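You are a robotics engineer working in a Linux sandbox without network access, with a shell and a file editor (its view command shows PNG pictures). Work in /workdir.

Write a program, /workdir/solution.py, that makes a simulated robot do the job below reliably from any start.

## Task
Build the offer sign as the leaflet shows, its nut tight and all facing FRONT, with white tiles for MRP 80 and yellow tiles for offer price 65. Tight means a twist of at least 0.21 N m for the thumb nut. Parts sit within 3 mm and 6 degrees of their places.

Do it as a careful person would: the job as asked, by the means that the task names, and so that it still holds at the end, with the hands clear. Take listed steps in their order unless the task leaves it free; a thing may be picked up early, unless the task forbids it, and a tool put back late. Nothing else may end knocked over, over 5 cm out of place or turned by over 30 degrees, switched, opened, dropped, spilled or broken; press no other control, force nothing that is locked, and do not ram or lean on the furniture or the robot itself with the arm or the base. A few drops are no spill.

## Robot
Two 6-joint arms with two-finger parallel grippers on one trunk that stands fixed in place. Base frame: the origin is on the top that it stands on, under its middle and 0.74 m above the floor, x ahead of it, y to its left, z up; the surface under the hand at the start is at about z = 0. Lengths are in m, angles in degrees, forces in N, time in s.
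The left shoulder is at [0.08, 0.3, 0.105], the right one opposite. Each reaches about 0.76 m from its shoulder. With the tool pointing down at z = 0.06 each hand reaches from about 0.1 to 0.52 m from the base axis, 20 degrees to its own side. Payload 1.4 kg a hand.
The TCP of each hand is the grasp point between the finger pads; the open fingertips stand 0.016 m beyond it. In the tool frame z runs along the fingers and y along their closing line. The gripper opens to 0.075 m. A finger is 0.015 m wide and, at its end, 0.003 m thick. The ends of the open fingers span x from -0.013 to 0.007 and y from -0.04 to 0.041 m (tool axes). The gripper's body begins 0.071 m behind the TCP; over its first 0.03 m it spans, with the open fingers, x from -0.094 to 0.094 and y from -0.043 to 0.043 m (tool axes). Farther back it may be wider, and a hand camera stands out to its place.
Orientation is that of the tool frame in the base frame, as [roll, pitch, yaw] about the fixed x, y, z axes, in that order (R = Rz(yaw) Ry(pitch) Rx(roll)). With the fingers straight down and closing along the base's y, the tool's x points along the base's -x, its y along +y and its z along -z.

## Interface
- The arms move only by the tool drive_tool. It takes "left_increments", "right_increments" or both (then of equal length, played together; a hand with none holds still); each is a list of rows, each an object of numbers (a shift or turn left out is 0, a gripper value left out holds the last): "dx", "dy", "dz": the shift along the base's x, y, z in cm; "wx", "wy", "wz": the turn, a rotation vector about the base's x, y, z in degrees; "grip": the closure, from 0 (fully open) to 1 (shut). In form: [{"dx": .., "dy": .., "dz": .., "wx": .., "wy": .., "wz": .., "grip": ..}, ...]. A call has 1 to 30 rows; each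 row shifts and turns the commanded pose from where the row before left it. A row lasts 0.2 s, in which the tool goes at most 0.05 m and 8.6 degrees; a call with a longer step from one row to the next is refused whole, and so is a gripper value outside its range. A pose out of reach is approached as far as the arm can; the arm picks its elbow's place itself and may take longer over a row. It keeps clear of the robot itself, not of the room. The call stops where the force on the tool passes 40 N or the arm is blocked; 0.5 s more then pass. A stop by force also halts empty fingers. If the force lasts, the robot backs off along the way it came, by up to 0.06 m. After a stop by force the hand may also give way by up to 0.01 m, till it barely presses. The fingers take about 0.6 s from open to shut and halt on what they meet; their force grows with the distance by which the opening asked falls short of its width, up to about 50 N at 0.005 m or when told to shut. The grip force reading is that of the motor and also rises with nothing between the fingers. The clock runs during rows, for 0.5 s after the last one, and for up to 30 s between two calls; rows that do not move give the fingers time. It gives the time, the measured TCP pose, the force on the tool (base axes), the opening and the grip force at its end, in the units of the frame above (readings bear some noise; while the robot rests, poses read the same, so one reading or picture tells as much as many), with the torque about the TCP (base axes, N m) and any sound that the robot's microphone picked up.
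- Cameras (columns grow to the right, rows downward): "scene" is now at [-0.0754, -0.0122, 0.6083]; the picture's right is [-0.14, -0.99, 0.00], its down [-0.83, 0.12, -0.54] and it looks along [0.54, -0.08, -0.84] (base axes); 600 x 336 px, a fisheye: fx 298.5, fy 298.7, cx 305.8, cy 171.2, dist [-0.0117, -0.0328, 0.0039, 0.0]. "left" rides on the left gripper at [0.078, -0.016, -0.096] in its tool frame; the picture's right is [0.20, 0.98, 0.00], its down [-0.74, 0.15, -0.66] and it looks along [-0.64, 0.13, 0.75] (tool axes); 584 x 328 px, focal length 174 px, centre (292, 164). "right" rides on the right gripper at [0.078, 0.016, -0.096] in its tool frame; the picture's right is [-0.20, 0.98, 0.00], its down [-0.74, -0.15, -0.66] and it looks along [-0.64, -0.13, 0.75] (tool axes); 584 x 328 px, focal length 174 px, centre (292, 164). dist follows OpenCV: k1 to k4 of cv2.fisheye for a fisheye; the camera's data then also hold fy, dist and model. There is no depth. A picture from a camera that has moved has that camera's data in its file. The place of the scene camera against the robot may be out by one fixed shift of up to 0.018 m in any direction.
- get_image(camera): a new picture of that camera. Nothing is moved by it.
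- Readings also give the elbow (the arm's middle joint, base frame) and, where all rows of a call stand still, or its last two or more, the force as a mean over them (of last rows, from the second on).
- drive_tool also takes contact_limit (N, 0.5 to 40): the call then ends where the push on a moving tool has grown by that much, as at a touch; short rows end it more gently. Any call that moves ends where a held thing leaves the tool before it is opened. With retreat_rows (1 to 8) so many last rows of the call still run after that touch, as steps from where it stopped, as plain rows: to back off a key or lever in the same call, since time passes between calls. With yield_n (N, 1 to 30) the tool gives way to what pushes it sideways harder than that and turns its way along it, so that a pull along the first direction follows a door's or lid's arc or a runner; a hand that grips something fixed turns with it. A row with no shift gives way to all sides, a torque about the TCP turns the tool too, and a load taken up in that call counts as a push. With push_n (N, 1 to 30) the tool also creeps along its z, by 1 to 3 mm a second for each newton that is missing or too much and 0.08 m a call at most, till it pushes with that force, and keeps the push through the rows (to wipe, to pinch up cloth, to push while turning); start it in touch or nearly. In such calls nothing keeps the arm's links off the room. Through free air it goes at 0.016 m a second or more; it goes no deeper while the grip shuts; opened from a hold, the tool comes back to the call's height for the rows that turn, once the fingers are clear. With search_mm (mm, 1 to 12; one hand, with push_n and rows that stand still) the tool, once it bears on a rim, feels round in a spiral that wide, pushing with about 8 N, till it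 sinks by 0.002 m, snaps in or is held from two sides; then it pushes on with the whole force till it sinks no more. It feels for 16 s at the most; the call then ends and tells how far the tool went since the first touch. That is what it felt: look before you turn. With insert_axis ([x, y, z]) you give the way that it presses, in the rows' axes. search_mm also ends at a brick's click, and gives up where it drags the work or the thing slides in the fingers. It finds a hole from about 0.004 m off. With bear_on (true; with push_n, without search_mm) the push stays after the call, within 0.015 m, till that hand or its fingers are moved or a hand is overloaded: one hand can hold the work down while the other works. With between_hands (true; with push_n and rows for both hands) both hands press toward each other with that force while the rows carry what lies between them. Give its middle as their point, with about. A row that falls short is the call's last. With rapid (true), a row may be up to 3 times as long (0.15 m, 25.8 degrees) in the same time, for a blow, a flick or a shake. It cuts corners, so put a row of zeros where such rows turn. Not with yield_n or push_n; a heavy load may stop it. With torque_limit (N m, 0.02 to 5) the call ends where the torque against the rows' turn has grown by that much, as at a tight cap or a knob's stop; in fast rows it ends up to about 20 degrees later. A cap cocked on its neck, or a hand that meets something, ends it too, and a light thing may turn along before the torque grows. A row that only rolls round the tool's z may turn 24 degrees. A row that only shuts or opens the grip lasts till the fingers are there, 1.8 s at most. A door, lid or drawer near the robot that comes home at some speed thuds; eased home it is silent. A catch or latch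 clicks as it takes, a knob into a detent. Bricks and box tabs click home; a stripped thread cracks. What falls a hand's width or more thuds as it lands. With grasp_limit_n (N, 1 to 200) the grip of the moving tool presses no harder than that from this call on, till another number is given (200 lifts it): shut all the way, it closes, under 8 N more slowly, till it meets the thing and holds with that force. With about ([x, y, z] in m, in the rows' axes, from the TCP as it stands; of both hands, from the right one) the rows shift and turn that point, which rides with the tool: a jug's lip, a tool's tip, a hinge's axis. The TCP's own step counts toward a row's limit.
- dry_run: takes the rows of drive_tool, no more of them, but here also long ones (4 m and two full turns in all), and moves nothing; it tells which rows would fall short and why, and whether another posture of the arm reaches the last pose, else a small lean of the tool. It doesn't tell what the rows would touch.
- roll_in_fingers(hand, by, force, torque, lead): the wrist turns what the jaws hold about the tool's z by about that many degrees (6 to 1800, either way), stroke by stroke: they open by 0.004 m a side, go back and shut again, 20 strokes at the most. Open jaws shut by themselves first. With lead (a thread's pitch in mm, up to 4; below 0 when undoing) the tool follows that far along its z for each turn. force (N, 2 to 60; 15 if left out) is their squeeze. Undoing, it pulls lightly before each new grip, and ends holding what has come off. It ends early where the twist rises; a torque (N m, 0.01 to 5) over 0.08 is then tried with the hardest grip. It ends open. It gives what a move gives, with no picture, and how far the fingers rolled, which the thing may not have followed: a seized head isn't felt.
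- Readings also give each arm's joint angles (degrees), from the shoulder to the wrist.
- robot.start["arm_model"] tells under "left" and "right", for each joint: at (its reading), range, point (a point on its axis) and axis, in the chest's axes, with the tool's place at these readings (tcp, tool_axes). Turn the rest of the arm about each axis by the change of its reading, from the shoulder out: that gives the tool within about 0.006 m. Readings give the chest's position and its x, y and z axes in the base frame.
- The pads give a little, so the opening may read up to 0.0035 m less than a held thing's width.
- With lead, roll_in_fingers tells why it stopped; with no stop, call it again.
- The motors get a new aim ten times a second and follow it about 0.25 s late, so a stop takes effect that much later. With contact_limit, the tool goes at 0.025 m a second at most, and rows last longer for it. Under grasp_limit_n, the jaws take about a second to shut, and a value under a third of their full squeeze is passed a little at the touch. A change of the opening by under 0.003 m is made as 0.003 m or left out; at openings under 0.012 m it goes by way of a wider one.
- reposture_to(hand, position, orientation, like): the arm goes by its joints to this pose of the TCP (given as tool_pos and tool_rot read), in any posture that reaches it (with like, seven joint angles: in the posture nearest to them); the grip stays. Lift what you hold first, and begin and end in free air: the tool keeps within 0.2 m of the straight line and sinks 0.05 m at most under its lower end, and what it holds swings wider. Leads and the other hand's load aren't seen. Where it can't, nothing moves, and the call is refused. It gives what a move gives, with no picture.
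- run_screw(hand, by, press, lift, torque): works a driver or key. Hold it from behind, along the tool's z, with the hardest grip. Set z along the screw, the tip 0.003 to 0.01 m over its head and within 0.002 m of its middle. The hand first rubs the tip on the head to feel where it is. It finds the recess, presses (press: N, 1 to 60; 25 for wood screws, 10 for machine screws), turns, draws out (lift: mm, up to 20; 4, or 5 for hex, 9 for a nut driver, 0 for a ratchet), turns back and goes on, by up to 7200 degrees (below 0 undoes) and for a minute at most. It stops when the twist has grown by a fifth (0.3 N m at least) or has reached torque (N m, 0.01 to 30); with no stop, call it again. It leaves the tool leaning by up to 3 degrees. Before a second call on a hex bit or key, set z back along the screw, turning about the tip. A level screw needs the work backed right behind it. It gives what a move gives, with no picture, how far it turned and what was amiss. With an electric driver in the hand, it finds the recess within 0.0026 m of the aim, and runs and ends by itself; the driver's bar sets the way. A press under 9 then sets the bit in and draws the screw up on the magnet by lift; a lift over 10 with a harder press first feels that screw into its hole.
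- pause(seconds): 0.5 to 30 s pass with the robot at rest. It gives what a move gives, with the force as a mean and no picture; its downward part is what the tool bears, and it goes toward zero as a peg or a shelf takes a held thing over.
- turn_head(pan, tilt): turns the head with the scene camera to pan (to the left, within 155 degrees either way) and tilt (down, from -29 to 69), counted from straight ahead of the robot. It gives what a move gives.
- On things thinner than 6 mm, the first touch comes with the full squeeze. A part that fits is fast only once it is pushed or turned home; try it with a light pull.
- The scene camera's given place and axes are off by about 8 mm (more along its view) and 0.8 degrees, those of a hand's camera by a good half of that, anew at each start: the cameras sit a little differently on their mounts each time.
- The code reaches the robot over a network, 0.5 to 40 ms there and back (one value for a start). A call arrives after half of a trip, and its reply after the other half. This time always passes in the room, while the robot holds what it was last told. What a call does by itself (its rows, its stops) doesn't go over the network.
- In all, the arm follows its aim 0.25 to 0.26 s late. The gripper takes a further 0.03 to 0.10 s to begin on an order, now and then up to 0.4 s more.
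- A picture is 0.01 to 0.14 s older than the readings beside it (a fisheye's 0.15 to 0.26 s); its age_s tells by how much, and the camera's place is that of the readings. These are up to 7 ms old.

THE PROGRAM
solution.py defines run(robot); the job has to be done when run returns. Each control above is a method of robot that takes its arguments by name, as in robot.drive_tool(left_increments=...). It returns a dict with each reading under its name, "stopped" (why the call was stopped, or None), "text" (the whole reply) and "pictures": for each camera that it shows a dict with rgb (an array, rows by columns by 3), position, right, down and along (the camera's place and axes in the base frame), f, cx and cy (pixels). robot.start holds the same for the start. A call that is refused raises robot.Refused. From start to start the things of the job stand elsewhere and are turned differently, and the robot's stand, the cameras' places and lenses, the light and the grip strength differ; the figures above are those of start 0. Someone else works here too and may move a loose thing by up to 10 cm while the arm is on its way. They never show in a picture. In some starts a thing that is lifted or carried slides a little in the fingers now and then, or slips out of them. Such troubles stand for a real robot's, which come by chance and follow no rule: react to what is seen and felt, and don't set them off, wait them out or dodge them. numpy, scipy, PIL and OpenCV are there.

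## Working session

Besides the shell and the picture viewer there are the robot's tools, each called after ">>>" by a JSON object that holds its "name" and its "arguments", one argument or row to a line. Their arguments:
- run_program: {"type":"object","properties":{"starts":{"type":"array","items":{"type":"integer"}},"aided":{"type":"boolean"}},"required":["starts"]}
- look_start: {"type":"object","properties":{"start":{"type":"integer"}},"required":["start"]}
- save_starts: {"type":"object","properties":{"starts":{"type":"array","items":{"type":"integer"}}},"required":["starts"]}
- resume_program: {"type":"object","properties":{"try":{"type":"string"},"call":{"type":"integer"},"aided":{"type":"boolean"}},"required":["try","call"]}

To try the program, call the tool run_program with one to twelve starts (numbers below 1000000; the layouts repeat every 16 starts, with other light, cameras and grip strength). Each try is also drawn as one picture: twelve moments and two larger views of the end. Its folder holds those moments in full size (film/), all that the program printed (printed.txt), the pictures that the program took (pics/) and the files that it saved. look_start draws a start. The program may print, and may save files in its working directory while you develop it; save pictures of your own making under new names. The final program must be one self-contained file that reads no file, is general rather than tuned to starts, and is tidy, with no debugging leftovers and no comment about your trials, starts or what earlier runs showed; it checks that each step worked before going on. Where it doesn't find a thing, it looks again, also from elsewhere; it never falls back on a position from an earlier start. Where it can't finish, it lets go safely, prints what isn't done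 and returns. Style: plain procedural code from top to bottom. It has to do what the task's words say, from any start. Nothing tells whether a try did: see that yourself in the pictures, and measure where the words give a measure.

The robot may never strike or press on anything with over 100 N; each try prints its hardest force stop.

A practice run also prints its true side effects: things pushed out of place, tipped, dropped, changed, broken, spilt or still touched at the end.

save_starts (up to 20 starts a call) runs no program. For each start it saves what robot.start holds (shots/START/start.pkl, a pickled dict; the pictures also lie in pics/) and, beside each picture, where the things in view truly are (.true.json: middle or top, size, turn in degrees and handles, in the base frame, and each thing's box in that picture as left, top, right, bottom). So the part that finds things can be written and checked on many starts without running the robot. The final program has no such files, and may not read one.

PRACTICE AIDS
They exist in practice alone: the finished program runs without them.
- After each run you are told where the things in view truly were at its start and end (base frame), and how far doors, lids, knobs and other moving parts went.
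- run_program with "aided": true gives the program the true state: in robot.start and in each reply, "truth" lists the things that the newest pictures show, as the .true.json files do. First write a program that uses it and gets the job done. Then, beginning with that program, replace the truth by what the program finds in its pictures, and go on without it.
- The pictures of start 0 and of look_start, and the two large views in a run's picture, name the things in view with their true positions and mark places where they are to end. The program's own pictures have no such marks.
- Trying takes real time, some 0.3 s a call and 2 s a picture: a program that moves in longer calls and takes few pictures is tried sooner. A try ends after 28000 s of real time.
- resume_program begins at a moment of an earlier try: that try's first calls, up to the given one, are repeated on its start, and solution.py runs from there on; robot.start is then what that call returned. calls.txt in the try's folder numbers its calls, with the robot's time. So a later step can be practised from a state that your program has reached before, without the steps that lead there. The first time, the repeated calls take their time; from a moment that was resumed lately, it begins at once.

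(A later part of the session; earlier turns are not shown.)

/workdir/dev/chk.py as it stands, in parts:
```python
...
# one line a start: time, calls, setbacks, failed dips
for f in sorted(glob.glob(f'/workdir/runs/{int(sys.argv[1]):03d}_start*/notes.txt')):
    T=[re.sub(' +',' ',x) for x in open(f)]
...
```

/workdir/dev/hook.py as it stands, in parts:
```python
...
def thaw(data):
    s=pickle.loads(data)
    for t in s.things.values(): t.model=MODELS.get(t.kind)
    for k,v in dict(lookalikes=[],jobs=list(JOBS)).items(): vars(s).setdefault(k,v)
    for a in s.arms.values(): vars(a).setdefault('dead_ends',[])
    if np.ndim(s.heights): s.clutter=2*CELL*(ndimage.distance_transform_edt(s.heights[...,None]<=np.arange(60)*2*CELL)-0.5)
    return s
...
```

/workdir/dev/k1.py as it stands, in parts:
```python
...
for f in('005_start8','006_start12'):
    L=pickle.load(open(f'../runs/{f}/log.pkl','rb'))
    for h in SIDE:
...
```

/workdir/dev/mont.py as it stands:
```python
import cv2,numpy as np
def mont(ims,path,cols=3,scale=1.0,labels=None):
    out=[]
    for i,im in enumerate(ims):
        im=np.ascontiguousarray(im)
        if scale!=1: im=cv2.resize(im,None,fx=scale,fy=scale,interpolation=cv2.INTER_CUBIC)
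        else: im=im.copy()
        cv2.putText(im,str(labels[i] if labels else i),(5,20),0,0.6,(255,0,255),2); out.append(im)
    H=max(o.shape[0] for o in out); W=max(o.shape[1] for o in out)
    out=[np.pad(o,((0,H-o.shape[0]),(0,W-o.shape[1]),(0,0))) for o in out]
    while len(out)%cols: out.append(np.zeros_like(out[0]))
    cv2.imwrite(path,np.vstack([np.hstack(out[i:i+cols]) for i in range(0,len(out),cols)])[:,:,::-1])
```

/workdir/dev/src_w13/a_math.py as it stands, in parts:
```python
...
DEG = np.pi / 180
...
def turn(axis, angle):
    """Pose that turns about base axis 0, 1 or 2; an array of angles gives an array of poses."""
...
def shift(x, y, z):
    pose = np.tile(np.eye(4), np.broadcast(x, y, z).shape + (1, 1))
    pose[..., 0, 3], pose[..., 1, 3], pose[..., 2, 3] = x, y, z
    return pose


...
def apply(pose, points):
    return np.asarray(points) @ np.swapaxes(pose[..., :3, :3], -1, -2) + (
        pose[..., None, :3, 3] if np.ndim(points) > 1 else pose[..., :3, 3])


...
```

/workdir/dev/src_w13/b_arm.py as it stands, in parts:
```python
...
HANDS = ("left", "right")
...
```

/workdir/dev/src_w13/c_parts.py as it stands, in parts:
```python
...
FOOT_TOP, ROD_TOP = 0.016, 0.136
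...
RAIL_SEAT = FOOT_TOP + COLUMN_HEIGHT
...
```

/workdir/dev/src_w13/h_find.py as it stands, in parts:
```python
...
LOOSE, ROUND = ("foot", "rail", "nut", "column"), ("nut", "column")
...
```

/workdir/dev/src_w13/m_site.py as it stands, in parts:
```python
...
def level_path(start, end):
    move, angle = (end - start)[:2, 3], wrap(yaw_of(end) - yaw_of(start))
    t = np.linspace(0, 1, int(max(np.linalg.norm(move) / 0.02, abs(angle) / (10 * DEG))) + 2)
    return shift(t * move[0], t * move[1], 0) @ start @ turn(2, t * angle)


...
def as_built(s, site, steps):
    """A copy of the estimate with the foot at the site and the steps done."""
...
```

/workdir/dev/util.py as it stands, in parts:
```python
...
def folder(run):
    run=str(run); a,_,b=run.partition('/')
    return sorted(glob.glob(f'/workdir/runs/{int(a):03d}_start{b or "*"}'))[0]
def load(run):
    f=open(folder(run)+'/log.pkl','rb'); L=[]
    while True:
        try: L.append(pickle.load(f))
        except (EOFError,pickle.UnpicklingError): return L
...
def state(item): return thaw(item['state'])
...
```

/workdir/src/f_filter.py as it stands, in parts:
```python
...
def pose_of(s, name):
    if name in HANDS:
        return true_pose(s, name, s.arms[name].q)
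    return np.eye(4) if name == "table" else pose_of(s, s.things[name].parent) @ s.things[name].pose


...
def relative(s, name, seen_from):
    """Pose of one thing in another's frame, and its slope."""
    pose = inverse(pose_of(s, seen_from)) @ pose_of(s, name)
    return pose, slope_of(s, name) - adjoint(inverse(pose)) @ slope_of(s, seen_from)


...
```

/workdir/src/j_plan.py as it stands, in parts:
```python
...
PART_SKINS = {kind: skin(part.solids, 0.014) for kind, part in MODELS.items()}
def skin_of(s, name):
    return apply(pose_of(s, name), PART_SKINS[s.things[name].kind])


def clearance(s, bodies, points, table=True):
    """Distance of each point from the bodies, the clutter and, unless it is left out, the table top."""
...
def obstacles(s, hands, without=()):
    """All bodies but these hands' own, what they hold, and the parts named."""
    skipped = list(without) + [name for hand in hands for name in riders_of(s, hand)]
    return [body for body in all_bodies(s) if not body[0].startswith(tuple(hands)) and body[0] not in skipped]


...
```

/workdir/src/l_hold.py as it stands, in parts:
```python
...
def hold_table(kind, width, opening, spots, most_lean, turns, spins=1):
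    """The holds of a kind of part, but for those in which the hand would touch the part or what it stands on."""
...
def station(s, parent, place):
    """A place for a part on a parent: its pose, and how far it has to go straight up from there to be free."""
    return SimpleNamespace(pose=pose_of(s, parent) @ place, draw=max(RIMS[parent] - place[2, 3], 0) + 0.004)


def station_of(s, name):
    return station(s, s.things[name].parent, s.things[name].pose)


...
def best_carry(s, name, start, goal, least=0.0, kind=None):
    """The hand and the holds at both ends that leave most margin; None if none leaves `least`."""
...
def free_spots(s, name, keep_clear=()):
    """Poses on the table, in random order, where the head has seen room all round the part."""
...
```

View /workdir/runs/041_start126/film.png

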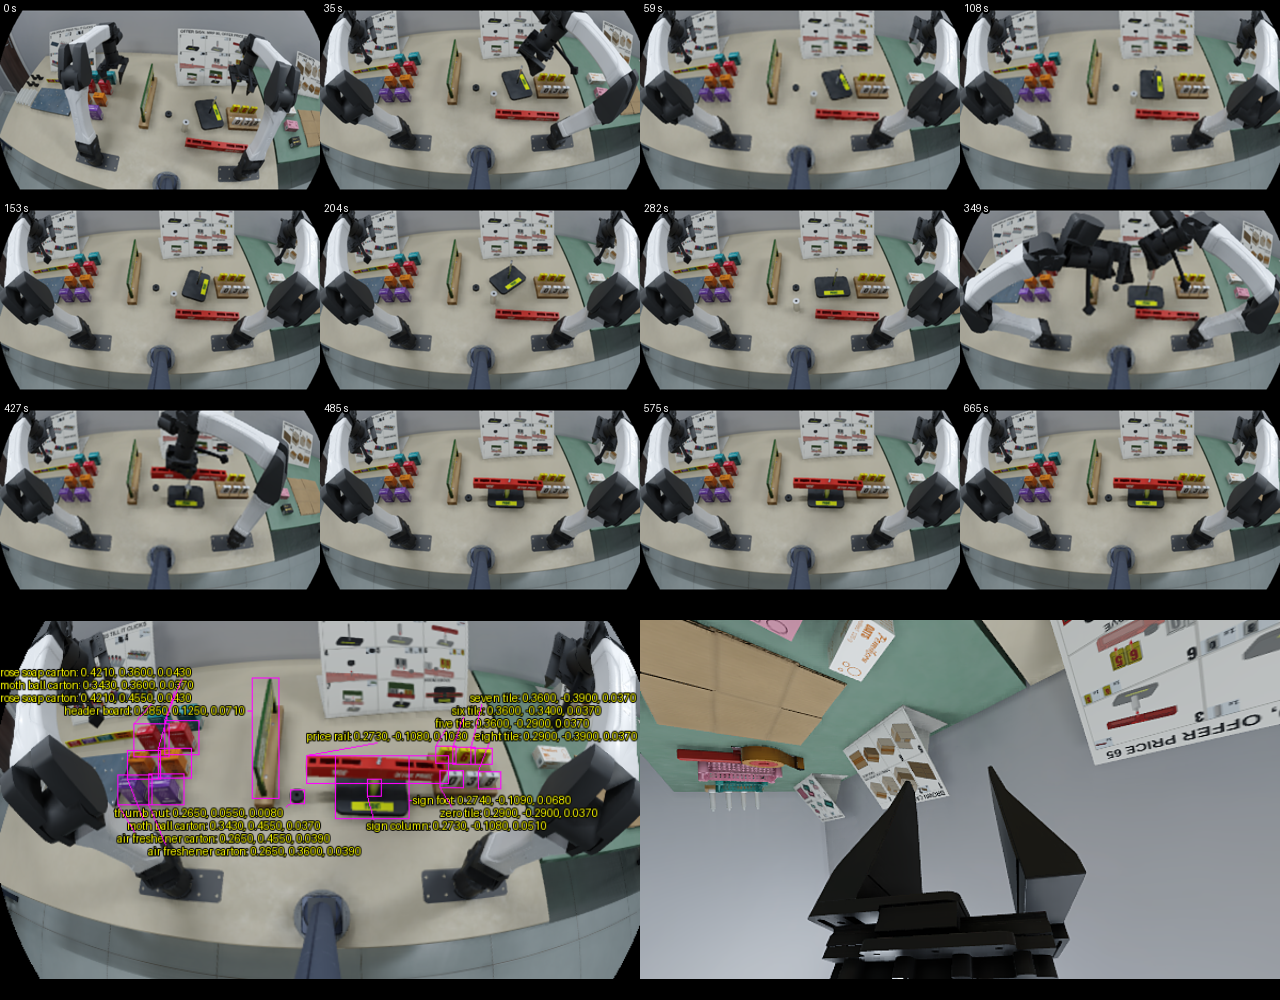

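```bash
cd /workdir/dev && grep -H " moved " ../runs/0[234]*/notes.txt | sed 's/  */ /g;s/..\/runs\///;s/\/notes.txt//' | cut -c1-90 | tail -50; ls -d ../runs/0[234]*/notes.txt | wc -l; sed -n 110,345p ../src/n_build.py
```

```text
028_start25:#94 135s moved rail [-10. 1.7 -0.2 0.1 0.1 0.2]
028_start30:#125 171s moved rail [ 96.2 -10.4 -0. -0.3 -0.1 -179.9]
028_start4:#127 166s moved rail [ 2.6 63.4 -0.1 0. 0.1 -1.7]
028_start4:#129 169s moved rail [ 0.5 8. 0.2 0.2 -0.2 0.2]
029_start25:#208 312s moved foot [-15.5 55.9 0.4 -0.1 -0.2 32.2]
029_start37:#243 356s moved rail [-44.7 -44.8 0.6 0.2 0.1 -1.9]
029_start38:#250 403s moved nut [ 35.1 -70.1 0.1 0. 0. -0. ]
031_start37:#349 356s moved nut [ 75.6 -14. -0. 0. 0. -164.5]
031_start37:#352 359s moved nut [-19. 9. -0.1 -0. 0. 0. ]
031_start38:#288 296s moved rail [ -1.4 50.4 0.3 -0.4 -0.3 -179.2]
031_start43:#44 70s moved rail [-78.8 2.1 1. 0.2 -0.2 0.2]
032_start44:#427 467s moved rail [ 83.5 -39.1 -0.1 0.2 0.2 -179.9]
032_start46:#289 330s moved rail [-75.1 3.3 0.1 0.1 0. 180. ]
032_start51:#20 34s moved foot [ -8.4 -61. 0.7 -0.1 0.1 -8.1]
033_start53:#194 317s moved rail [ -44.2 33.7 2.3 -0.2 5.5 -179.3]
033_start57:#40 72s moved rail [ 6. -52.2 1.2 0.2 -0.1 0.2]
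033_start57:#470 591s moved rail [ 7.5 -0.3 0.5 0.2 -0.2 -0.8]
033_start60:#419 543s moved rail [ 5.8 5.6 1.1 0.2 -0.1 -0.3]
033_start61:#40 67s moved rail [-95.8 15.2 -0.1 -0.1 -0.1 0.5]
033_start62:#301 435s moved rail [25.9 -0.1 0. 0. 0. -0.1]
033_start63:#321 436s moved rail [-71.8 -12. 0. 0. -0.1 -0.8]
033_start63:#324 440s moved rail [-23.5 -2. 0.7 0. -0. 0.2]
034_start50:#20 44s moved foot [-58.5 -9.5 0.5 -0.1 0. 0.6]
034_start51:#44 102s moved rail [ -63.1 52.3 -0.2 -0.3 0.1 -179.4]
034_start51:#44 102s SETBACK something has been moved 
034_start65:#20 47s moved foot [ 12.8 -80.2 0.7 -0. -0. -10.3]
034_start71:#194 265s moved rail [51.1 9.1 -0.2 -0.1 -0.1 -0.6]
034_start71:#194 265s SETBACK something has been moved 
034_start72:#179 221s moved foot [ 0.2 0.2 0.6 0. 0. 62.2]
035_start77:#40 65s moved rail [ 73. -35.8 0.1 -0.2 0.1 -0.3]
035_start87:#10 21s moved foot [-60.2 -43.3 0.4 0.1 -0.1 5.3]
036_start69:#270 288s moved foot [ 1.9 -1.7 0.4 0.1 -0. 60.7]
036_start85:#164 189s moved foot [ 6.9 31.4 0.2 -0.1 0.3 -28.3]
036_start85:#281 292s moved foot [ 0.7 0. 0.4 -0. -0. -55.3]
036_start88:#180 208s moved foot [ 1.3 -2.1 0.4 -0. -0.1 43.2]
036_start89:#143 173s moved rail [ -30.8 -43.1 -0.3 -0.1 -0.2 -178.6]
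036_start89:#143 173s SETBACK something has been moved 
037_start89:#178 161s moved nut [-43.7 36.4 0. -0. 0. 0. ]
037_start89:#178 161s SETBACK something has been moved 
037_start96:#271 248s moved rail [ 55.6 -36.7 -0.4 0. 0.1 0.7]
039_start101:#241 201s moved foot [ 55.4 -34.5 0.2 -0. 0.1 -6.6]
039_start101:#241 201s SETBACK something has been moved 
039_start102:#210 188s moved foot [ -0.5 0.6 0.8 0. 0.2 -76. ]
039_start108:#10 21s moved foot [-50.8 85.8 1.2 0.2 0.1 15.9]
041_start103:#10 42s moved foot [-69.9 41.8 1.1 -0. -0.1 -0.5]
041_start126:#332 361s moved nut [-53.9 31.2 0.1 0. 0. 0. ]
041_start126:#332 361s SETBACK something has been moved 
041_start127:#20 45s moved foot [-59. -68.3 0.5 -0. -0. 1. ]
041_start167:#241 273s moved rail [-46.7 18.3 -0.5 -0.1 -0.1 0.3]
041_start167:#241 273s SETBACK something has been moved 
154
    while heights_over(s, name, mouth).max() > -depth + 0.0015:
        height = heights_over(s, name, mouth).mean()
        aim = max(height - (0.009 if height > -0.02 else 0.025), -depth - 0.003)
        move_part(s, name, raised(mouth, aim), pace=0.3, rest=3)
        note("lower", parent_of(s, name), aim * 1e3, inverse(mouth) @ pose_of(s, name), s)
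        if height - heights_over(s, name, mouth).mean() < max(0.3 * (height - aim), MM):
            return


def confirm(s, name, cameras):
    """Makes sure that a part shows where it has been put; if it doesn't, it counts as lost."""
    if any([fits_well(look(s, camera).fits[name]) for camera in cameras]):
        return
    for weigh in (from_aside, from_above):
        if fits_well(inspect(s, skin_of(s, name), weigh).fits[name]):
            return
    forget(s, name)
    raise Setback(f"the {name} isn't where it was put")


def insert(s, name, parent, seat):
    """Takes a held part into its seat and lets go of it. Where it catches on the way, it is lined up there anew."""
    def mouth():
        return pose_of(s, parent) @ raised(seat, depth)

    hand, depth, ledge, shunned, shows = parent_of(s, name), RIMS[parent] - seat[2, 3], 0.0, [], False
    park(s, OTHER[hand])
    carry_to(s, name, raised(mouth(), 0.018))
    see_in_hand(s, name, parent, [hand], 1, SLIDES[1:3])
    for attempt in range(6):
        if attempt % 3 == 0 or not shows:
            cameras = post_observer(s, name, mouth(), depth, shunned)
            count = see_in_hand(s, name, parent, cameras, 1, SLIDES[1:])
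        if attempt == 0 and (name == "header" or count < len(cameras) and name != "nut"):
            cameras = post_observer(s, name, mouth(), depth, shunned)
            count = see_in_hand(s, name, parent, cameras, 1, SLIDES[1:])
        shows = line_up(s, name, parent, raised(seat, depth + ledge), cameras, max(count, 1))
        checkpoint(s, f"{name[-3:].strip()}{attempt}".replace(" ", ""))
        if shows or attempt > 1:
            dip(s, name, raised(mouth(), ledge), min(0.0042 if name == "header" else 0.0055, depth + ledge))
            allow_for_slide(s, name, 1.5, 1.5)
            look(s, cameras[-1])
        if heights_over(s, name, mouth()).max() < ledge - 0.002:
            lower(s, name, mouth(), depth)
        heights = heights_over(s, name, mouth())
        if heights.max() < -depth + (0.015 if name == "column" else 0.003):
            break
        note("NOT IN", name, heights * 1e3)
        ledge = heights.max() if heights.max() < -0.008 and attempt % 3 < 2 else 0.0
        move_part(s, name, raised(pose_of(s, name), ledge + 0.007 - heights.min()), pace=0.3)
    else:
        raise Setback(f"the {name} doesn't go in")
    play = spread_of(0.5, 0.5, 2, 2.5 if parent == "rail" else 1, 0.7, 1.5 * (name not in ROUND))
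    let_go(s, name, parent, seat, play)
    loosen(s, "foot", spread_of(0.5, 0.5, 0, 0, 0, 0.4))
    confirm(s, name, cameras[::-1])
    note("placed", name, inverse(seat) @ s.things[name].pose, s)


def is_seated(s, name, parent, seat):
    """The rail's turn about the rod is left to be set when the nut is on."""
    if parent_of(s, name) != parent:
        return False
    allowed = spread_of(2.5, 2.5, 2.2, 2.2 if name == "header" else 5, 3, 3 if parent == "rail" else 360)
    return (np.abs(to_twist(inverse(seat) @ s.things[name].pose)) < allowed).all()


def clear_the_way(s, steps):
    """Gets the foot, and the parts of the next two steps, to where they can be worked with."""
    if parent_of(s, "rail") != "foot" and not foot_is_placed(s):
        locate(s, *LOOSE)
        if not s.rail_checked:
            check_rail_front(s)
            park(s, *HANDS)
        place_foot(s, steps)
    for k, (name, parent, seat) in enumerate(steps[:2]):
        if parent_of(s, name) == "table" and name in LOOSE:
            if name == "rail" and not s.rail_checked:
                check_rail_front(s)
            later = as_built(s, pose_of(s, "foot"), steps[:k])
            if needs_detour(later, name, station(later, parent, seat)):
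                set_aside(s, name, later, station(later, parent, seat))
                locate(s, name)


def mount(s, steps):
    """Does the first of the steps: fetches the part and seats it. After a setback a loose part is taken anew."""
    name, parent, seat = steps[0]
    for held in (held_by(s, hand) for hand in HANDS):
        if held in LOOSE:
            put_down(s, held)
    if parent_of(s, name) not in HANDS:
        locate(s, "foot", name)
        if is_seated(s, name, parent, seat):
            return
        clear_the_way(s, steps)
        ends = station_of(s, name), station(s, parent, seat)
        carry = best_carry(s, name, *ends) or best_carry(s, name, *ends, -0.3)
        if carry is None:
            raise Setback(f"no hand can take the {name} to its seat")
        pick(s, name, carry)
    insert(s, name, parent, seat)
    if not is_seated(s, name, parent, seat):
        raise Setback(f"the {name} doesn't sit right")


# ---------------------------------------------------------------- the nut

NUT_PITCH = 0.00125
SNUG, TIGHT = 0.22, 0.52  # readings of the twist; about 0.1 N m of them is the wrist's own friction
SQUARE = 1.2 * DEG  # the most by which the rail may be turned against the foot


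def fingertip_height(s, hand):
    tips = FINGER_TIP + [0, s.arms[hand].width / 2, 0]
    return apply(pose_of(s, hand), np.vstack([tips, tips * [1, -1, 1]]))[:, 2].min()


def reach_for_nut(s):
    """Brings the open fingers round the nut on the rod; gives the hand, and the sag that it has to allow for."""
    nut = pose_of(s, "nut")
    approach(s, "nut", screwing_hand(nut), inverse(nut) @ screwing_poses(nut, STROKE), 0.04, HOLDS["nut"].opening)
    return SimpleNamespace(hand=screwing_hand(nut), sag=0.0)


def turn_nut(s, grip, angles, force, limit):
    """One stroke through the angles, with the fingertips clear of the rail, or till the twist has reached the limit.

    Gives the twist. Fingers that roll off the nut show that it is snug.
    """
    def way(start, end):
        steps = np.linspace(start, end, int(abs(end - start) / (6 * DEG)) + 2)[1:]
        return within_reach(s, hand, screwing_poses(raised(pose_of(s, "nut"), grip.sag), steps))

    hand, nut = grip.hand, s.things["nut"]
    follow_freely(s, hand, way(-s.arms[hand].q[5], angles[0]))
    for _ in range(3):
        low = pose_of(s, "nut")[2, 3] + FINGERTIP_RISE - fingertip_height(s, hand)
        grip.sag = np.clip(grip.sag + 0.7 * low, -0.003, 0.006)
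        if abs(low) < 0.0015:
            break
        follow(s, hand, way(angles[0], angles[0]), rest=2)
    grasp(s, "nut", hand, force)
    for start, end in zip(angles, angles[1:]):
        try:
            follow(s, hand, way(start, end), rest=2)
        except Setback:
            if s.arms[hand].width > 0.029:
                raise
        twist = abs(s.reading[hand + "_ft_torque"][2]) if s.arms[hand].width > 0.029 else SNUG
        if twist >= limit or s.arms[hand].width <= 0.029:
            break
    note("stroke", hand, end / DEG, twist, s, (fingertip_height(s, hand) - pose_of(s, "nut")[2, 3]) * 1e3, grip.sag * 1e3)
    nut.pose[2, 3] = max(nut.pose[2, 3] + NUT_PITCH * (end - angles[0]) / (2 * np.pi), NUT_SEAT)
    relax(s, hand)
    set_opening(s, hand, 0.046)
    return twist


def find_rail_turn(s):
    """Seeks the rail at all angles to which the nut may have dragged it, and enters it there."""
    park(s, *HANDS)
    pic, yaws = look(s, "scene"), yaw_of(s.things["rail"].pose) + np.arange(-130, 46) * DEG
    points = apply(turn(2, yaws), face_points(np.linspace(-0.13, 0.13, 27), 0, NUT_SEAT - 0.004))
    red = sample(pic.maps[..., RED], project(pic, apply(relative(s, "foot", pic.camera)[0], points))).mean(1)
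    yaw = yaws[ndimage.uniform_filter1d(red, 15).argmax()]
    enter(s, "rail", "foot", shift(0, 0, RAIL_SEAT) @ turn(2, yaw), spread_of(0.5, 0.5, 0.3, 0.3, 0.3, 3))
    note("rail turn", yaw / DEG, red.max())
    if not fits_well(fit_picture(s, pic, ["rail"])["rail"]):
        raise Setback("the rail can't be made out on the rod")


def leave_nut(s, grip):
    """Draws the hand up, and looks how high the nut sits and how the rail is turned."""
    enter(s, "nut", "foot", s.things["nut"].pose, spread_of(0.2, 0.2, 2, 0.3, 0.3, 0))
    loosen(s, "foot", spread_of(1, 1, 0, 0, 0, 1.5))
    loosen(s, "rail", spread_of(0, 0, 0, 0, 0, 2))
    line_to(s, grip.hand, raised(pose_of(s, grip.hand), 0.035), pace=0.6, rest=2)
    if in_doubt("rail", look(s, grip.hand).fits["rail"]):
        find_rail_turn(s)
    inspect(s, skin_of(s, "nut"), from_aside)
    note("nut", "nut", s.things["nut"].pose, s.things["rail"].pose, s)


def rail_is_square(s):
    return abs(yaw_of(s.things["rail"].pose)) < SQUARE


def square_rail(s):
    """Turns the rail about the rod to face the foot's front, having slackened the nut."""
    if s.things["nut"].pose[2, 3] < NUT_SEAT + 0.002:
        grip, s.nut_snug = reach_for_nut(s), False
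        turn_nut(s, grip, np.array([-STROKE, STROKE]), 200, np.inf)
        leave_nut(s, grip)
    for _ in range(5):
        if rail_is_square(s):
            return
        hand, end = take_for_drag(s, "rail", pose_of(s, "rail") @ turn(2, -yaw_of(s.things["rail"].pose)))
        hold = relative(s, hand, "rail")[0]
        follow(s, hand, within_reach(s, hand, level_path(pose_of(s, "rail"), end)[1:] @ hold), pace=0.3, rest=2)
        settle(s, hand, end, inverse(hold), spread_of(1, 1, 2, 2, 2, 0.4))
        let_go_of_rail(s)
        look(s, hand)
        note("squared", "rail", s.things["rail"].pose, s)
    raise Setback("the rail doesn't get square")


def let_go_of_rail(s):
    yaw = yaw_of(relative(s, "rail", "foot")[0])
    let_go(s, "rail", "foot", shift(0, 0, RAIL_SEAT) @ turn(2, yaw), spread_of(0.5, 0.5, 0.3, 0.3, 0.3, 3))


def tighten_nut(s):
    """Runs the nut down in a light grip, then draws it tight in the hardest one."""
    if not rail_is_square(s):
        square_rail(s)
    grip = reach_for_nut(s)
    for _ in range(22):
        s.nut_snug = s.nut_snug or turn_nut(s, grip, np.linspace(STROKE, -STROKE, 4), 20, SNUG) >= SNUG
    for _ in range(3):
        twist = turn_nut(s, grip, np.arange(40, -41, -4) * DEG, 200, TIGHT)
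        if twist >= TIGHT:
            break
    leave_nut(s, grip)
    if twist < TIGHT or s.things["nut"].pose[2, 3] > NUT_SEAT + 0.002:
        s.nut_snug = False
        raise Setback("the nut isn't tight on the rail")
    if not rail_is_square(s):
        raise Setback("the rail has turned with the nut")
    print(f"The nut is tight: the wrist reads {twist:.2f} N m.")


# ---------------------------------------------------------------- the job


def recover(s):
```

```bash
cd /workdir/dev && grep -n "^FINGER_TIP\|^BODY\|^CAMERA_SOLIDS\|^FINGERS\|NUT_\|\"nut\"" ../src/c_parts.py ../src/d_hand.py | cut -c1-200; sed -n 1,45p ../src/d_hand.py; cat > t40.py <<'EOF'
from util import *
import util
def cases(per=6,seed=0):
    rng=np.random.default_rng(seed)
    for f in sorted(glob.glob('/workdir/runs/03[69]_start*/ck_step2.pkl')+glob.glob('/workdir/runs/04[01]_start*/ck_step2.pkl')):
        s=thaw(pickle.load(open(f,'rb'))[0]); P=pose_of(s,'nut').copy(); n=0
        for _ in range(60):
            a,r=rng.uniform(0,2*np.pi),rng.uniform(.05,.1)
            s.things['nut'].pose=shift(r*np.cos(a),r*np.sin(a),0)@P
            if clearance(s,obstacles(s,HANDS,['nut']),skin_of(s,'nut'),table=False).min()>0.01:
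                yield f.split('/')[-2],s; n+=1
                if n==per: break
if __name__=='__main__':
    out=[];t=time.time()
    for r,s in cases():
        st=station_of(s,'nut'); c=best_carry(s,'nut',st,st,0.1); m=c.margin if c else -1; out.append(m)
        if m<0.3: print(r,(pose_of(s,'nut')[:2,3]*1e3).round(),(relative(s,'nut','rail')[0][:2,3]*1e3).round(),round(m,2),end=' | ',flush=True)
    out=np.array(out); print(len(out),(out<0.1).mean(),(out<0.3).mean(),time.time()-t)
EOF
timeout 570 python t40.py
```

```text
../src/c_parts.py:8:COLUMN_HEIGHT, RAIL_HEIGHT, NUT_HEIGHT, TILE_HEIGHT, HEADER_HEIGHT = 0.07, 0.034, 0.016, 0.062, 0.13
../src/c_parts.py:12:NUT_SEAT = RAIL_SEAT + RAIL_HEIGHT
../src/c_parts.py:17:JOBS = ["column", "rail", "nut"] + [f"{colour} {digit}" for colour, digit in PRICES] + ["header"]
../src/c_parts.py:125:    top = NUT_HEIGHT * Z
../src/c_parts.py:128:    return model(edges, rods=[(0.0157, 0.004, NUT_HEIGHT, DARK, 3)])
../src/c_parts.py:137:    "column": column_model(), "nut": nut_model(),
../src/d_hand.py:8:FINGER_TIP = np.array([[7, 0, 16], [7, 3, 16], [-7, 0, 16], [-7, 3, 16]]) * MM
../src/d_hand.py:11:BODY = solid([[x, y, z] for x in (-0.094, 0.008) for y in (-0.05, 0.05) for z in (-0.066, -0.1)])
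../src/d_hand.py:39:FINGERS = {side: finger_model(side) for side in (-1, 1)}
../src/d_hand.py:40:CAMERA_SOLIDS = {hand: camera_solids(hand) for hand in HANDS}
from c_parts import *
# ---------------------------------------------------------------- the robot's own shape

OPEN = 0.075
# A finger is a tapering plate; its corners are given in the tool's frame with its pad on y = 0.
FINGER_OUTER = np.array([[6.85, 3, 11], [7.36, 6.98, -13.2], [7.48, 22.6, -51]]) * MM
FINGER_FAR = np.array([[-5.69, -0.56, 13.9], [-52.4, 2.06, -39]]) * MM
FINGER_TIP = np.array([[7, 0, 16], [7, 3, 16], [-7, 0, 16], [-7, 3, 16]]) * MM
FINGER_WAIST = np.array([[7.5, 0, -13], [7.5, 7, -13], [-31, 0, -13], [-31, 7, -13]]) * MM
FINGER_ROOT = np.array([[9, 0, -68], [9, 29, -68], [-80, 0, -68], [-80, 29, -68]]) * MM
BODY = solid([[x, y, z] for x in (-0.094, 0.008) for y in (-0.05, 0.05) for z in (-0.066, -0.1)])
LINK_SOLIDS = ([box(0, 0.075, 0.085, -0.045, 0.3)], [box(0.125, 0.31, 0.07, 0.0, 0.095)],
               [box(0, 0.07, 0.07, -0.07, 0.035), box(0.027, 0.122, 0.066, -0.107, -0.04)],
               [cylinder(0.034, -0.07, 0.02)])
MOUNTINGS = [("pole", np.eye(4), [cylinder(0.056, 0, 0.05)]),
             ("scene camera", np.eye(4), [box(-0.005, 0.07, 0.07, 0, 0.5)])]
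MOUNTINGS += [("base", BASE[hand], [cylinder(0.06, -0.105, 0), box(0, 0.08, 0.21, -0.105, -0.095)]) for hand in HANDS]


def camera_solids(hand):
    """The hand's camera and the stalk that it sits on."""
    middle = np.array([0.083, -0.017 * SIDE[hand], -0.102])
    cube = np.array([[x, y, z] for x in (-1, 1) for y in (-1, 1) for z in (-1, 1)])
    return [solid(middle + 0.02 * cube), solid(np.vstack([middle + 0.007 * cube, [-0.02, 0, -0.125] + 0.007 * cube]))]


def finger_model(side):
    """The finger on that side of the tool's y, with the edges that the hand's own camera sees."""
    flip, dark, edges = np.array([1, side, 1]), (DARK, DARK), []
    for a, b, left, right, count in ((FINGER_OUTER[1], FINGER_OUTER[0], X, Y + 0.2 * Z, 8),
                                     (FINGER_OUTER[2], FINGER_OUTER[1], X, Y + 0.4 * Z, 16),
                                     (FINGER_FAR[0], FINGER_FAR[1], -Y, Z - X, 20)):
        start, end = (a, b)[::side]
        edges += line(start * flip, end * flip, left * flip, right * flip, dark, count)
    halves = ((FINGER_TIP, FINGER_WAIST), (FINGER_WAIST, FINGER_ROOT))
    return model(edges, [solid(np.vstack(half) * flip) for half in halves], creases=False)


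FINGERS = {side: finger_model(side) for side in (-1, 1)}
CAMERA_SOLIDS = {hand: camera_solids(hand) for hand in HANDS}
036_start75 [184.   2.] [118.  28.] -1 | 036_start82 [248. 129.] [-236.  -35.] -1 | 036_start82 [309. 119.] [-250.   24.] 0.25 | 036_start83 [152.  55.] [113.  -9.] -1 | 036_start84 [238.  44.] [-146.  -26.] 0.16 | 036_start85 [392. 172.] [ 45. 244.] -1 | 036_start86 [161. 162.] [-92.  69.] -1 | 036_start88 [421. 167.] [-289.   87.] -1 | 036_start89 [260. -17.] [-108.   44.] 0.12 | 036_start89 [234.  -3.] [-117.   16.] -1 | 036_start91 [272. -14.] [110.  19.] -1 | 036_start91 [268.  22.] [146.  28.] -1 | 036_start92 [410. 167.] [151. 225.] 0.3 | 039_start100 [409.  62.] [-171.  132.] -1 | 039_start100 [276.  71.] [-179.   -1.] -1 | 039_start100 [271.  12.] [-120.   -6.] -1 | 039_start101 [337. 180.] [-20. 189.] -1 | 039_start1011 [223. -10.] [-116.   23.] -1 | 039_start1011 [227.  37.] [-158.    2.] -1 | 039_start102 [160. 158.] [-104.   69.] 0.29 | 039_start103 [295.  30.] [107.  42.] -1 | 039_start99 [139.  67.] [170.   4.] -1 | 039_start99 [149.  29.] [132.  -5.] -1 | 039_start99 [131.  49.] [152.  13.] -1 | 039_start99 [259.  73.] [ 175. -116.] -1 | 040_start111 [402.  32.] [151. 160.] -1 | 040_start112 [260.  64.] [-174.   23.] 0.3 | 040_start112 [233.  31.] [-140.   -3.] -1 | 040_start112 [249.  55.] [-165.   12.] -1 | 040_start113 [256.  39.] [-115.  -29.] 0.15 | 040_start113 [212. 118.] [-177.  -95.] 0.13 | 040_start114 [254. 131.] [-228.  -71.] -1 | 040_start115 [209.  12.] [-107.  -11.] -1 | 040_start115 [191.  77.] [-151.  -62.] -1 | 040_start116 [269.  11.] [-140.   -4.] -1 | 040_start117 [191.  57.] [-110.  -42.] -1 | 040_start118 [280. 223.] [-117.  177.] -1 | 041_start103 [444.  16.] [225.  88.] -1 | 041_start119 [295.  42.] [135.  15.] -1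 | 041_start119 [275.  39.] [119.   4.] -1 | 041_start121 [131. -22.] [-89. -74.] 0.3 | 041_start121 [190.  46.] [-149.   -7.] -1 | 041_start122 [296.  17.] [-35. 170.] 0.27 | 041_start122 [297.  25.] [-37. 178.] -1 | 041_start123 [292. -19.] [109.   0.] -1 | 041_start123 [270. -18.] [107.  22.] -1 | 041_start123 [268.  19.] [143.  29.] -1 | 041_start126 [263.  26.] [-132.  -19.] -1 | 041_start127 [271. -28.] [117.  61.] -1 | 041_start127 [304. -68.] [131.  11.] -1 | 041_start151 [303.  26.] [140.  14.] 0.15 | 258 0.15503875968992248 0.19767441860465115 74.42280983924866
```

```bash
cd /workdir/dev && cat > t41.py <<'EOF'
from t40 import *
K1=hold_table("nut",0.031,0.055,[(0,0.0195)],42,1,16); K2=hold_table("nut",0.031,0.046,[(0,0.0195)],42,1,24)
print(len(K1.holds),K1.dislike,K1.hover)
out=[];t=time.time()
for r,s in cases():
    st=station_of(s,'nut'); c=best_carry(s,'nut',st,st,0.3)
    if c: continue
    m=[(lambda c:c.margin if c else -1)(best_carry(s,'nut',st,st,0.1,k)) for k in (K1,K2)]
    R=s.things['rail'].pose.copy(); sw=[]
    for a in (30,-30,50,-50,70,-70,90,-90):
        s.things['rail'].pose=R; path=level_path(pose_of(s,'rail'),pose_of(s,'rail')@turn(2,a*DEG))
        if clearance(s,obstacles(s,HANDS,LOOSE),apply(path,PART_SKINS['rail'][::2]),table=False).min()<0.012: continue
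        s.things['rail'].pose=R@turn(2,a*DEG)
        c=best_carry(s,'nut',st,st,0.3,K2)
        if c: sw.append(a); break
    s.things['rail'].pose=R
    gap=clearance(s,obstacles(s,HANDS,['nut']),skin_of(s,'nut'),table=False).min()
    print(r[:3]+r[9:],(pose_of(s,'nut')[:2,3]*1e3).round(),(relative(s,'nut','rail')[0][:2,3]*1e3).round(),'gap',round(gap*1e3),np.round(m,2),sw,flush=True)
EOF
timeout 570 python t41.py
```

```text
13 [0.37 0.31 0.24 0.18 0.12 0.06 0.   0.06 0.12 0.18 0.24 0.31 0.37] [0.06 0.06 0.06 0.06 0.06 0.06 0.06 0.06 0.06 0.06 0.06 0.06 0.06]
03675 [184.   2.] [118.  28.] gap 24 [0.24 0.5 ] [-30]
03682 [248. 129.] [-236.  -35.] gap 12 [-1.    0.28] [30]
03682 [309. 119.] [-250.   24.] gap 21 [1.   0.97] [30]
03683 [152.  55.] [113.  -9.] gap 18 [-1 -1] [30]
03684 [238.  44.] [-146.  -26.] gap 40 [0.16 0.26] [30]
03685 [392. 172.] [ 45. 244.] gap 21 [1.   0.97] [30]
03686 [161. 162.] [-92.  69.] gap 13 [-1.    0.27] [30]
03688 [421. 167.] [-289.   87.] gap 26 [1.   0.95] [30]
03689 [260. -17.] [-108.   44.] gap 13 [0.12 0.49] [30]
03689 [234.  -3.] [-117.   16.] gap 22 [ 0.14 -1.  ] [30]
03691 [272. -14.] [110.  19.] gap 15 [-1 -1] [-30]
03691 [268.  22.] [146.  28.] gap 17 [-1.    0.13] [30]
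03692 [410. 167.] [151. 225.] gap 26 [1.   0.97] [30]
039100 [409.  62.] [-171.  132.] gap 25 [1.   0.93] [30]
039100 [276.  71.] [-179.   -1.] gap 17 [-1 -1] [30]
039100 [271.  12.] [-120.   -6.] gap 25 [-1 -1] [30]
039101 [337. 180.] [-20. 189.] gap 12 [0.61 0.61] [30]
0391011 [223. -10.] [-116.   23.] gap 22 [-1.    0.31] [30]
0391011 [227.  37.] [-158.    2.] gap 40 [-1 -1] [30]
039103 [295.  30.] [107.  42.] gap 12 [-1.    0.25] [-30]
03999 [139.  67.] [170.   4.] gap 21 [-1 -1] [30]
03999 [149.  29.] [132.  -5.] gap 37 [-1 -1] [30]
03999 [131.  49.] [152.  13.] gap 39 [-1 -1] [30]
03999 [259.  73.] [ 175. -116.] gap 15 [1.   0.91] [30]
040111 [402.  32.] [151. 160.] gap 11 [-1 -1] [-30]
040112 [260.  64.] [-174.   23.] gap 30 [0.3  0.33] [30]
040112 [233.  31.] [-140.   -3.] gap 40 [-1 -1] [30]
040112 [249.  55.] [-165.   12.] gap 38 [-1 -1] [30]
040113 [256.  39.] [-115.  -29.] gap 21 [0.55 0.49] [30]
040113 [212. 118.] [-177.  -95.] gap 21 [1.   0.96] [30]
040114 [254. 131.] [-228.  -71.] gap 11 [-1 -1] [30]
040115 [209.  12.] [-107.  -11.] gap 12 [-1 -1] [50]
040115 [191.  77.] [-151.  -62.] gap 10 [-1 -1] []
040116 [269.  11.] [-140.   -4.] gap 40 [-1 -1] [30]
040117 [191.  57.] [-110.  -42.] gap 15 [0.18 0.4 ] [-30]
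040118 [280. 223.] [-117.  177.] gap 11 [1.   0.97] [30]
041103 [444.  16.] [225.  88.] gap 12 [-1.    0.56] [30]
041119 [295.  42.] [135.  15.] gap 40 [-1.    0.47] [30]
041119 [275.  39.] [119.   4.] gap 24 [-1 -1] [30]
041121 [131. -22.] [-89. -74.] gap 14 [0.3  0.77] [-30]
041121 [190.  46.] [-149.   -7.] gap 40 [-1 -1] [30]
041122 [297.  25.] [-37. 178.] gap 12 [0.22 0.22] []
041123 [292. -19.] [109.   0.] gap 14 [-1 -1] [50]
041123 [270. -18.] [107.  22.] gap 12 [-1 -1] [-30]
041123 [268.  19.] [143.  29.] gap 20 [0.1  0.19] [30]
041126 [263.  26.] [-132.  -19.] gap 37 [0.38 0.13] [30]
041127 [271. -28.] [117.  61.] gap 26 [1.   0.98] [-30]
041127 [304. -68.] [131.  11.] gap 37 [-1 -1] [30]
041151 [303.  26.] [140.  14.] gap 40 [0.15 0.38] [-30]
```

```bash
cd /workdir/dev && for k in 103 135; do echo == $k; ./n.sh 41 $k | grep "PICK\|PUSH\|SLIDE\|SETBACK\|site\|moved\|set down" | head -24; done; grep -n "def from_aside" -B1 -A8 ../src/k_seek.py; grep -n "def hand_over" -A10 ../src/*.py; grep -n "def held_by" -A12 ../src/f_filter.py
```

```text
== 103
#10 42s moved foot [-69.9 41.8 1.1 -0. -0.1 -0.5]
#39 111s site 591 [199. 45.4 0. 0. 0. -32.2] 2.68 5.17 ['nut']
#39 113s PICK nut right 1 [ 0. 0. 19.5 0. 0. 67.5]
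#58 127s set down nut err [-11.8 2.6 -0. 0. ]
#62 138s SLIDE left [ 0. 0. 82. -0. -0. -165.] [240. 80. -0. 0. -0. 90.3]
#93 162s PUSH left [-60.2 -69.1 20. 0. 0. 180. ] [ 16.4 45. 0. -0. 0. -40. ]
#120 186s PUSH left [ 44.4 74.1 20. 0. 0. -45. ] [-16.4 -45. 0. -0. -0. -40. ]
#141 208s PUSH left [ 41.7 71.4 20. 0. 0. -30. ] [-16.4 -45. -0. 0. -0. -40. ]
#161 226s PUSH left [ 44.4 74.1 20. 0. 0. -45. ] [-16.4 -45. 0. 0. -0. -40. ]
#184 246s PUSH left [ 44.4 74.1 20. 0. 0. -45. ] [-16.4 -45. 0. -0. 0. -40. ]
#207 266s PUSH left [ 47.5 69.2 20. 0. 0. -15. ] [-16.4 -45. 0. -0. -0. -40. ]
#236 288s PUSH left [-50. -71.8 20. 0. 0. -30. ] [ 13.1 40.8 0. 0. -0. -35.6]
#269 314s site 0 [230.3 83.4 0.1 -0. -0. -30. ] 0 4.95 []
#269 315s site 121 [194.5 66.2 0. 0. 0. -30. ] 0.48 3 []
#269 320s SLIDE left [ 0. 0. 82. 0. 0. -75.] [194.5 66.2 0.1 -0. -0. -30. ]
#293 337s PUSH left [ 44.4 -74.1 20. 0. 0. 45. ] [-2.6 18.8 0. 0. -0. 15.5]
#331 361s site 0 [209.1 73.8 0. -0. -0. -35.3] 0 2.53 []
#331 364s SETBACK there is no spot to set the rail aside 
#333 367s SETBACK there is no spot to set the rail aside 
#335 369s PICK rail right 1 [ 0. 0. 22.5 0. -21. 0. ]
#360 390s set down rail err [-9.3 3.8 -0. 0.1]
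#363 394s PICK column left 1 [ 0. 0. 58. -13.7 -33.2 -43.6]
#426 444s PICK rail right 0.592 [ 0. 0. 22.5 0. 21. 0. ]
#480 504s PICK nut left 0.97 [ 0. 0. 19.5 0. 0. -67.5]
== 135
#39 87s site 1103 [177.8 71.3 0. 0. 0. -14.2] 2.36 7.9 ['nut']
#39 89s site 714 [186.6 47.8 0. 0. 0. -22.7] 2.43 4.86 ['nut']
#39 95s PICK nut left 1 [ 0. 0. 19.5 0. 0. -45. ]
#58 109s set down nut err [-4.1 0.1 0. -0. ]
#62 117s PUSH right [ 59. 69.1 21.1 0. -12. 0. ] [-16.4 -45. 0. 0. -0. -40. ]
#97 144s PUSH right [60.2 69.1 20. 0. 0. 0. ] [-16.4 -45. 0. 0. -0. -40. ]
#126 165s PUSH right [-50.9 -68.3 21.1 -17.3 2.3 164.2] [ 5.8 28. 0. 0. -0. -23.6]
#152 194s site 106 [228.9 52.6 0. 0. 0. -24.5] 0.494 4.13 []
#152 195s site 151 [194.6 46.5 0. 0. 0. -24.5] 0.53 2.8 []
#152 197s SLIDE left [ 0. 0. 82. 0. 0. -30.] [194.6 46.5 0. -0. 0. -24.5]
#179 218s site 0 [193.2 47.8 0. -0. -0. -21.4] 0 3.01 []
#179 222s SETBACK there is no spot to set the rail aside 
#181 226s PICK rail left 0.434 [ 0. 0. 22.5 43.5 -0. 174.7]
#205 252s set down rail err [-5.1 0.5 -0. 0.4]
#208 256s PICK column left 1 [ 0. 0. 58. -13.7 -33.2 -43.6]
#259 301s PICK rail left 0.867 [ 0. 0. 22.5 0. 0. 0. ]
#317 359s PICK nut left 1 [ 0. 0. 19.5 0. 0. 112.5]
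#516 593s PICK tile 2 right 0.52 [ 0. 0. 44. 0. 14. 0.]
#557 634s PICK tile 0 left 1 [ 0. 0. 53. 0. -14. 0.]
#645 705s PICK tile 4 left 1 [ 0. 0. 53. 0. -28. 0.]
#701 775s PICK tile 3 left 1 [ 0. 0. 53. 0. -14. 0.]
#740 830s PICK header left 1 [ 0. 0. 120. 0. -28. 0.]
100-
101:def from_aside(sight):
102-    return np.hypot(sight[:, 0], sight[:, 1])
103-
104-
105-def rouse(s):
106-    """Lifts the arms out of the head's view and finds the parts from there."""
107-    for hand in HANDS:
108-        follow_freely(s, hand, [np.array([0, 5, 70, 65, 0, 0]) * DEG, PARKED[hand]])
109-    s.robot.turn_head(pan=0, tilt=60)
../src/f_filter.py:113:def hand_over(s, name, parent):
../src/f_filter.py-114-    """Lets a thing ride on another parent from now on, where it is."""
../src/f_filter.py-115-    thing = s.things[name]
../src/f_filter.py-116-    pose, slope = relative(s, name, parent)
../src/f_filter.py-117-    change = np.eye(STATES)
../src/f_filter.py-118-    change[thing.at] = slope
../src/f_filter.py-119-    s.cov = change @ s.cov @ change.T
../src/f_filter.py-120-    thing.pose, thing.parent = pose, parent
../src/f_filter.py-121-
../src/f_filter.py-122-
../src/f_filter.py-123-def nudge(s, change):
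75:def held_by(s, hand):
76-    return next((name for name in PARTS if parent_of(s, name) == hand), None)
77-
78-
79-def riders_of(s, parent):
80-    """The parts that move with a hand or a part."""
81-    direct = [name for name in PARTS if parent_of(s, name) == parent]
82-    return direct + [name for rider in direct for name in riders_of(s, rider)]
83-
84-
85-def pose_of(s, name):
86-    if name in HANDS:
87-        return true_pose(s, name, s.arms[name].q)
```

View /workdir/runs/041_start103/film.png

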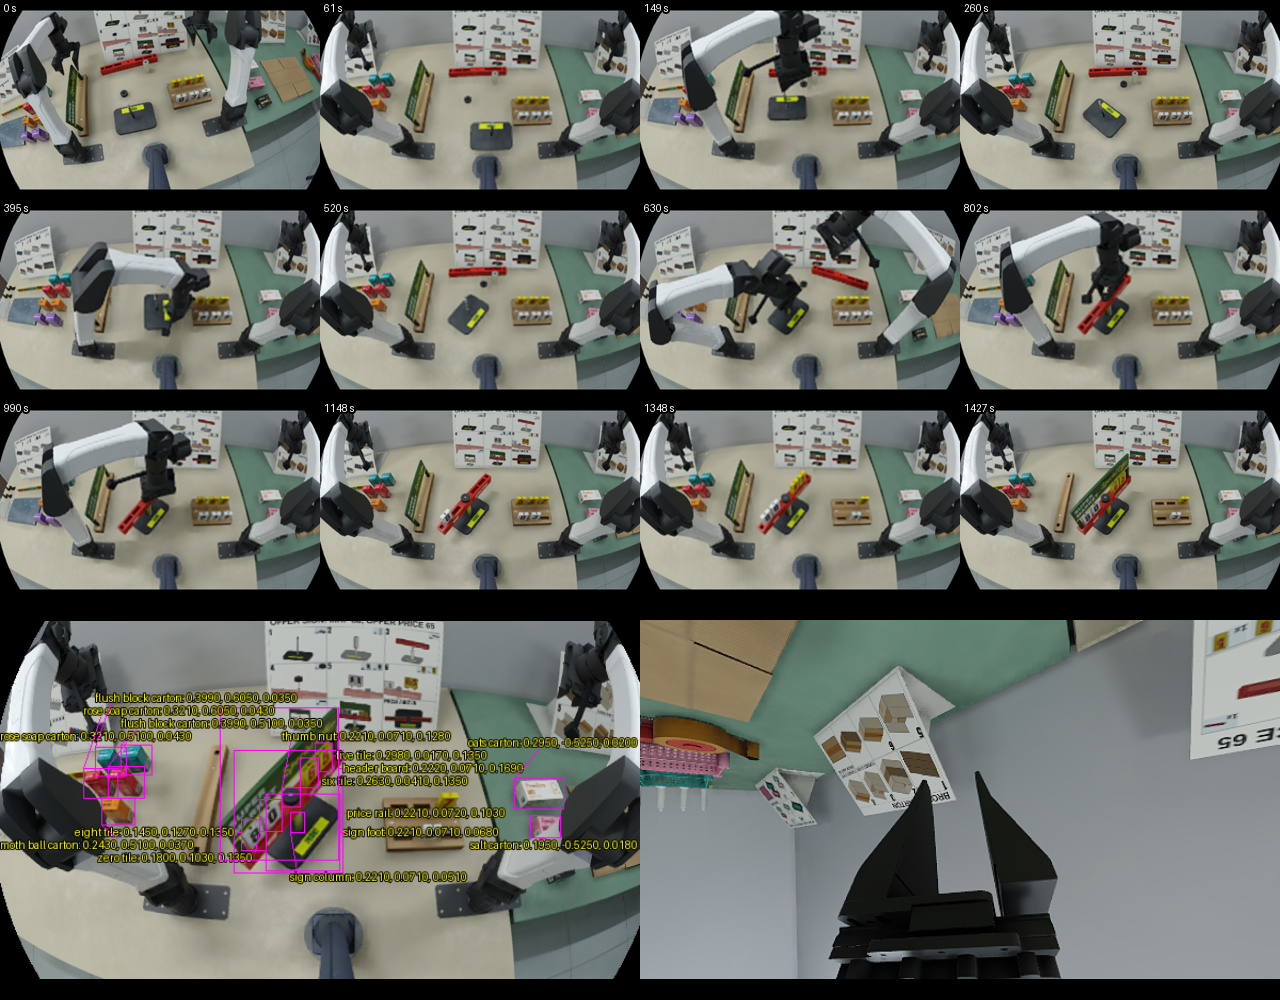

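```bash
cd /workdir/dev && cat > t42.py <<'EOF'
from util import *
steps=[("column","foot",shift(0,0,FOOT_TOP)),("rail","foot",shift(0,0,RAIL_SEAT))]
for r,n in (('41/103',331),('41/135',179),('41/167',None)):
    L=load(r)
    if n is None: n=int([l for l in open(folder(r)+'/notes.txt') if 'no spot' in l][0].split()[0][1:])
    s=[state(x) for x in L if x['state'] and x['n']<=n][-1]
    later=as_built(s,pose_of(s,'foot'),steps[:1]); goal=station(later,*steps[1][1:]); start=station_of(s,'rail')
    d=best_carry(later,'rail',start,goal); print(r,n,'direct',d and round(d.margin,2),'goal',best_carry(later,'rail',goal,goal).margin,'start',(lambda c:c and c.margin)(best_carry(s,'rail',start,start)))
    for i in range(4):
        t=time.time(); spots=free_spots(s,'rail'); t1=time.time()-t; ok=[]
        for spot in spots:
            b=station(s,'table',spot); c2=best_carry(later,'rail',b,goal,0.1); c1=c2 and best_carry(s,'rail',start,b,0.1)
            if c1: ok.append(round(min(c1.margin,c2.margin),2))
        print('  ',len(spots),ok,'%.1f %.1f'%(t1,time.time()-t))
EOF
python t42.py
```

```text
41/103 331 direct None goal 1.0 start 1.0
   10 [] 0.0 0.2
   8 [] 0.0 0.2
   10 [np.float64(0.13)] 0.0 0.3
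   8 [np.float64(0.1)] 0.0 0.2
41/135 179 direct None goal 1.0 start 1.0
   7 [np.float64(0.43), np.float64(0.43), np.float64(0.12), np.float64(0.12)] 0.1 0.3
   8 [np.float64(0.4), np.float64(0.43), np.float64(0.43)] 0.0 0.3
   5 [np.float64(0.12)] 0.0 0.2
   10 [np.float64(0.9), np.float64(0.43), np.float64(0.43)] 0.0 0.4
41/167 234 direct None goal 1.0 start 1.0
   9 [np.float64(1.0)] 0.1 0.3
   9 [] 0.1 0.2
   5 [] 0.1 0.1
   9 [np.float64(1.0)] 0.0 0.3
```

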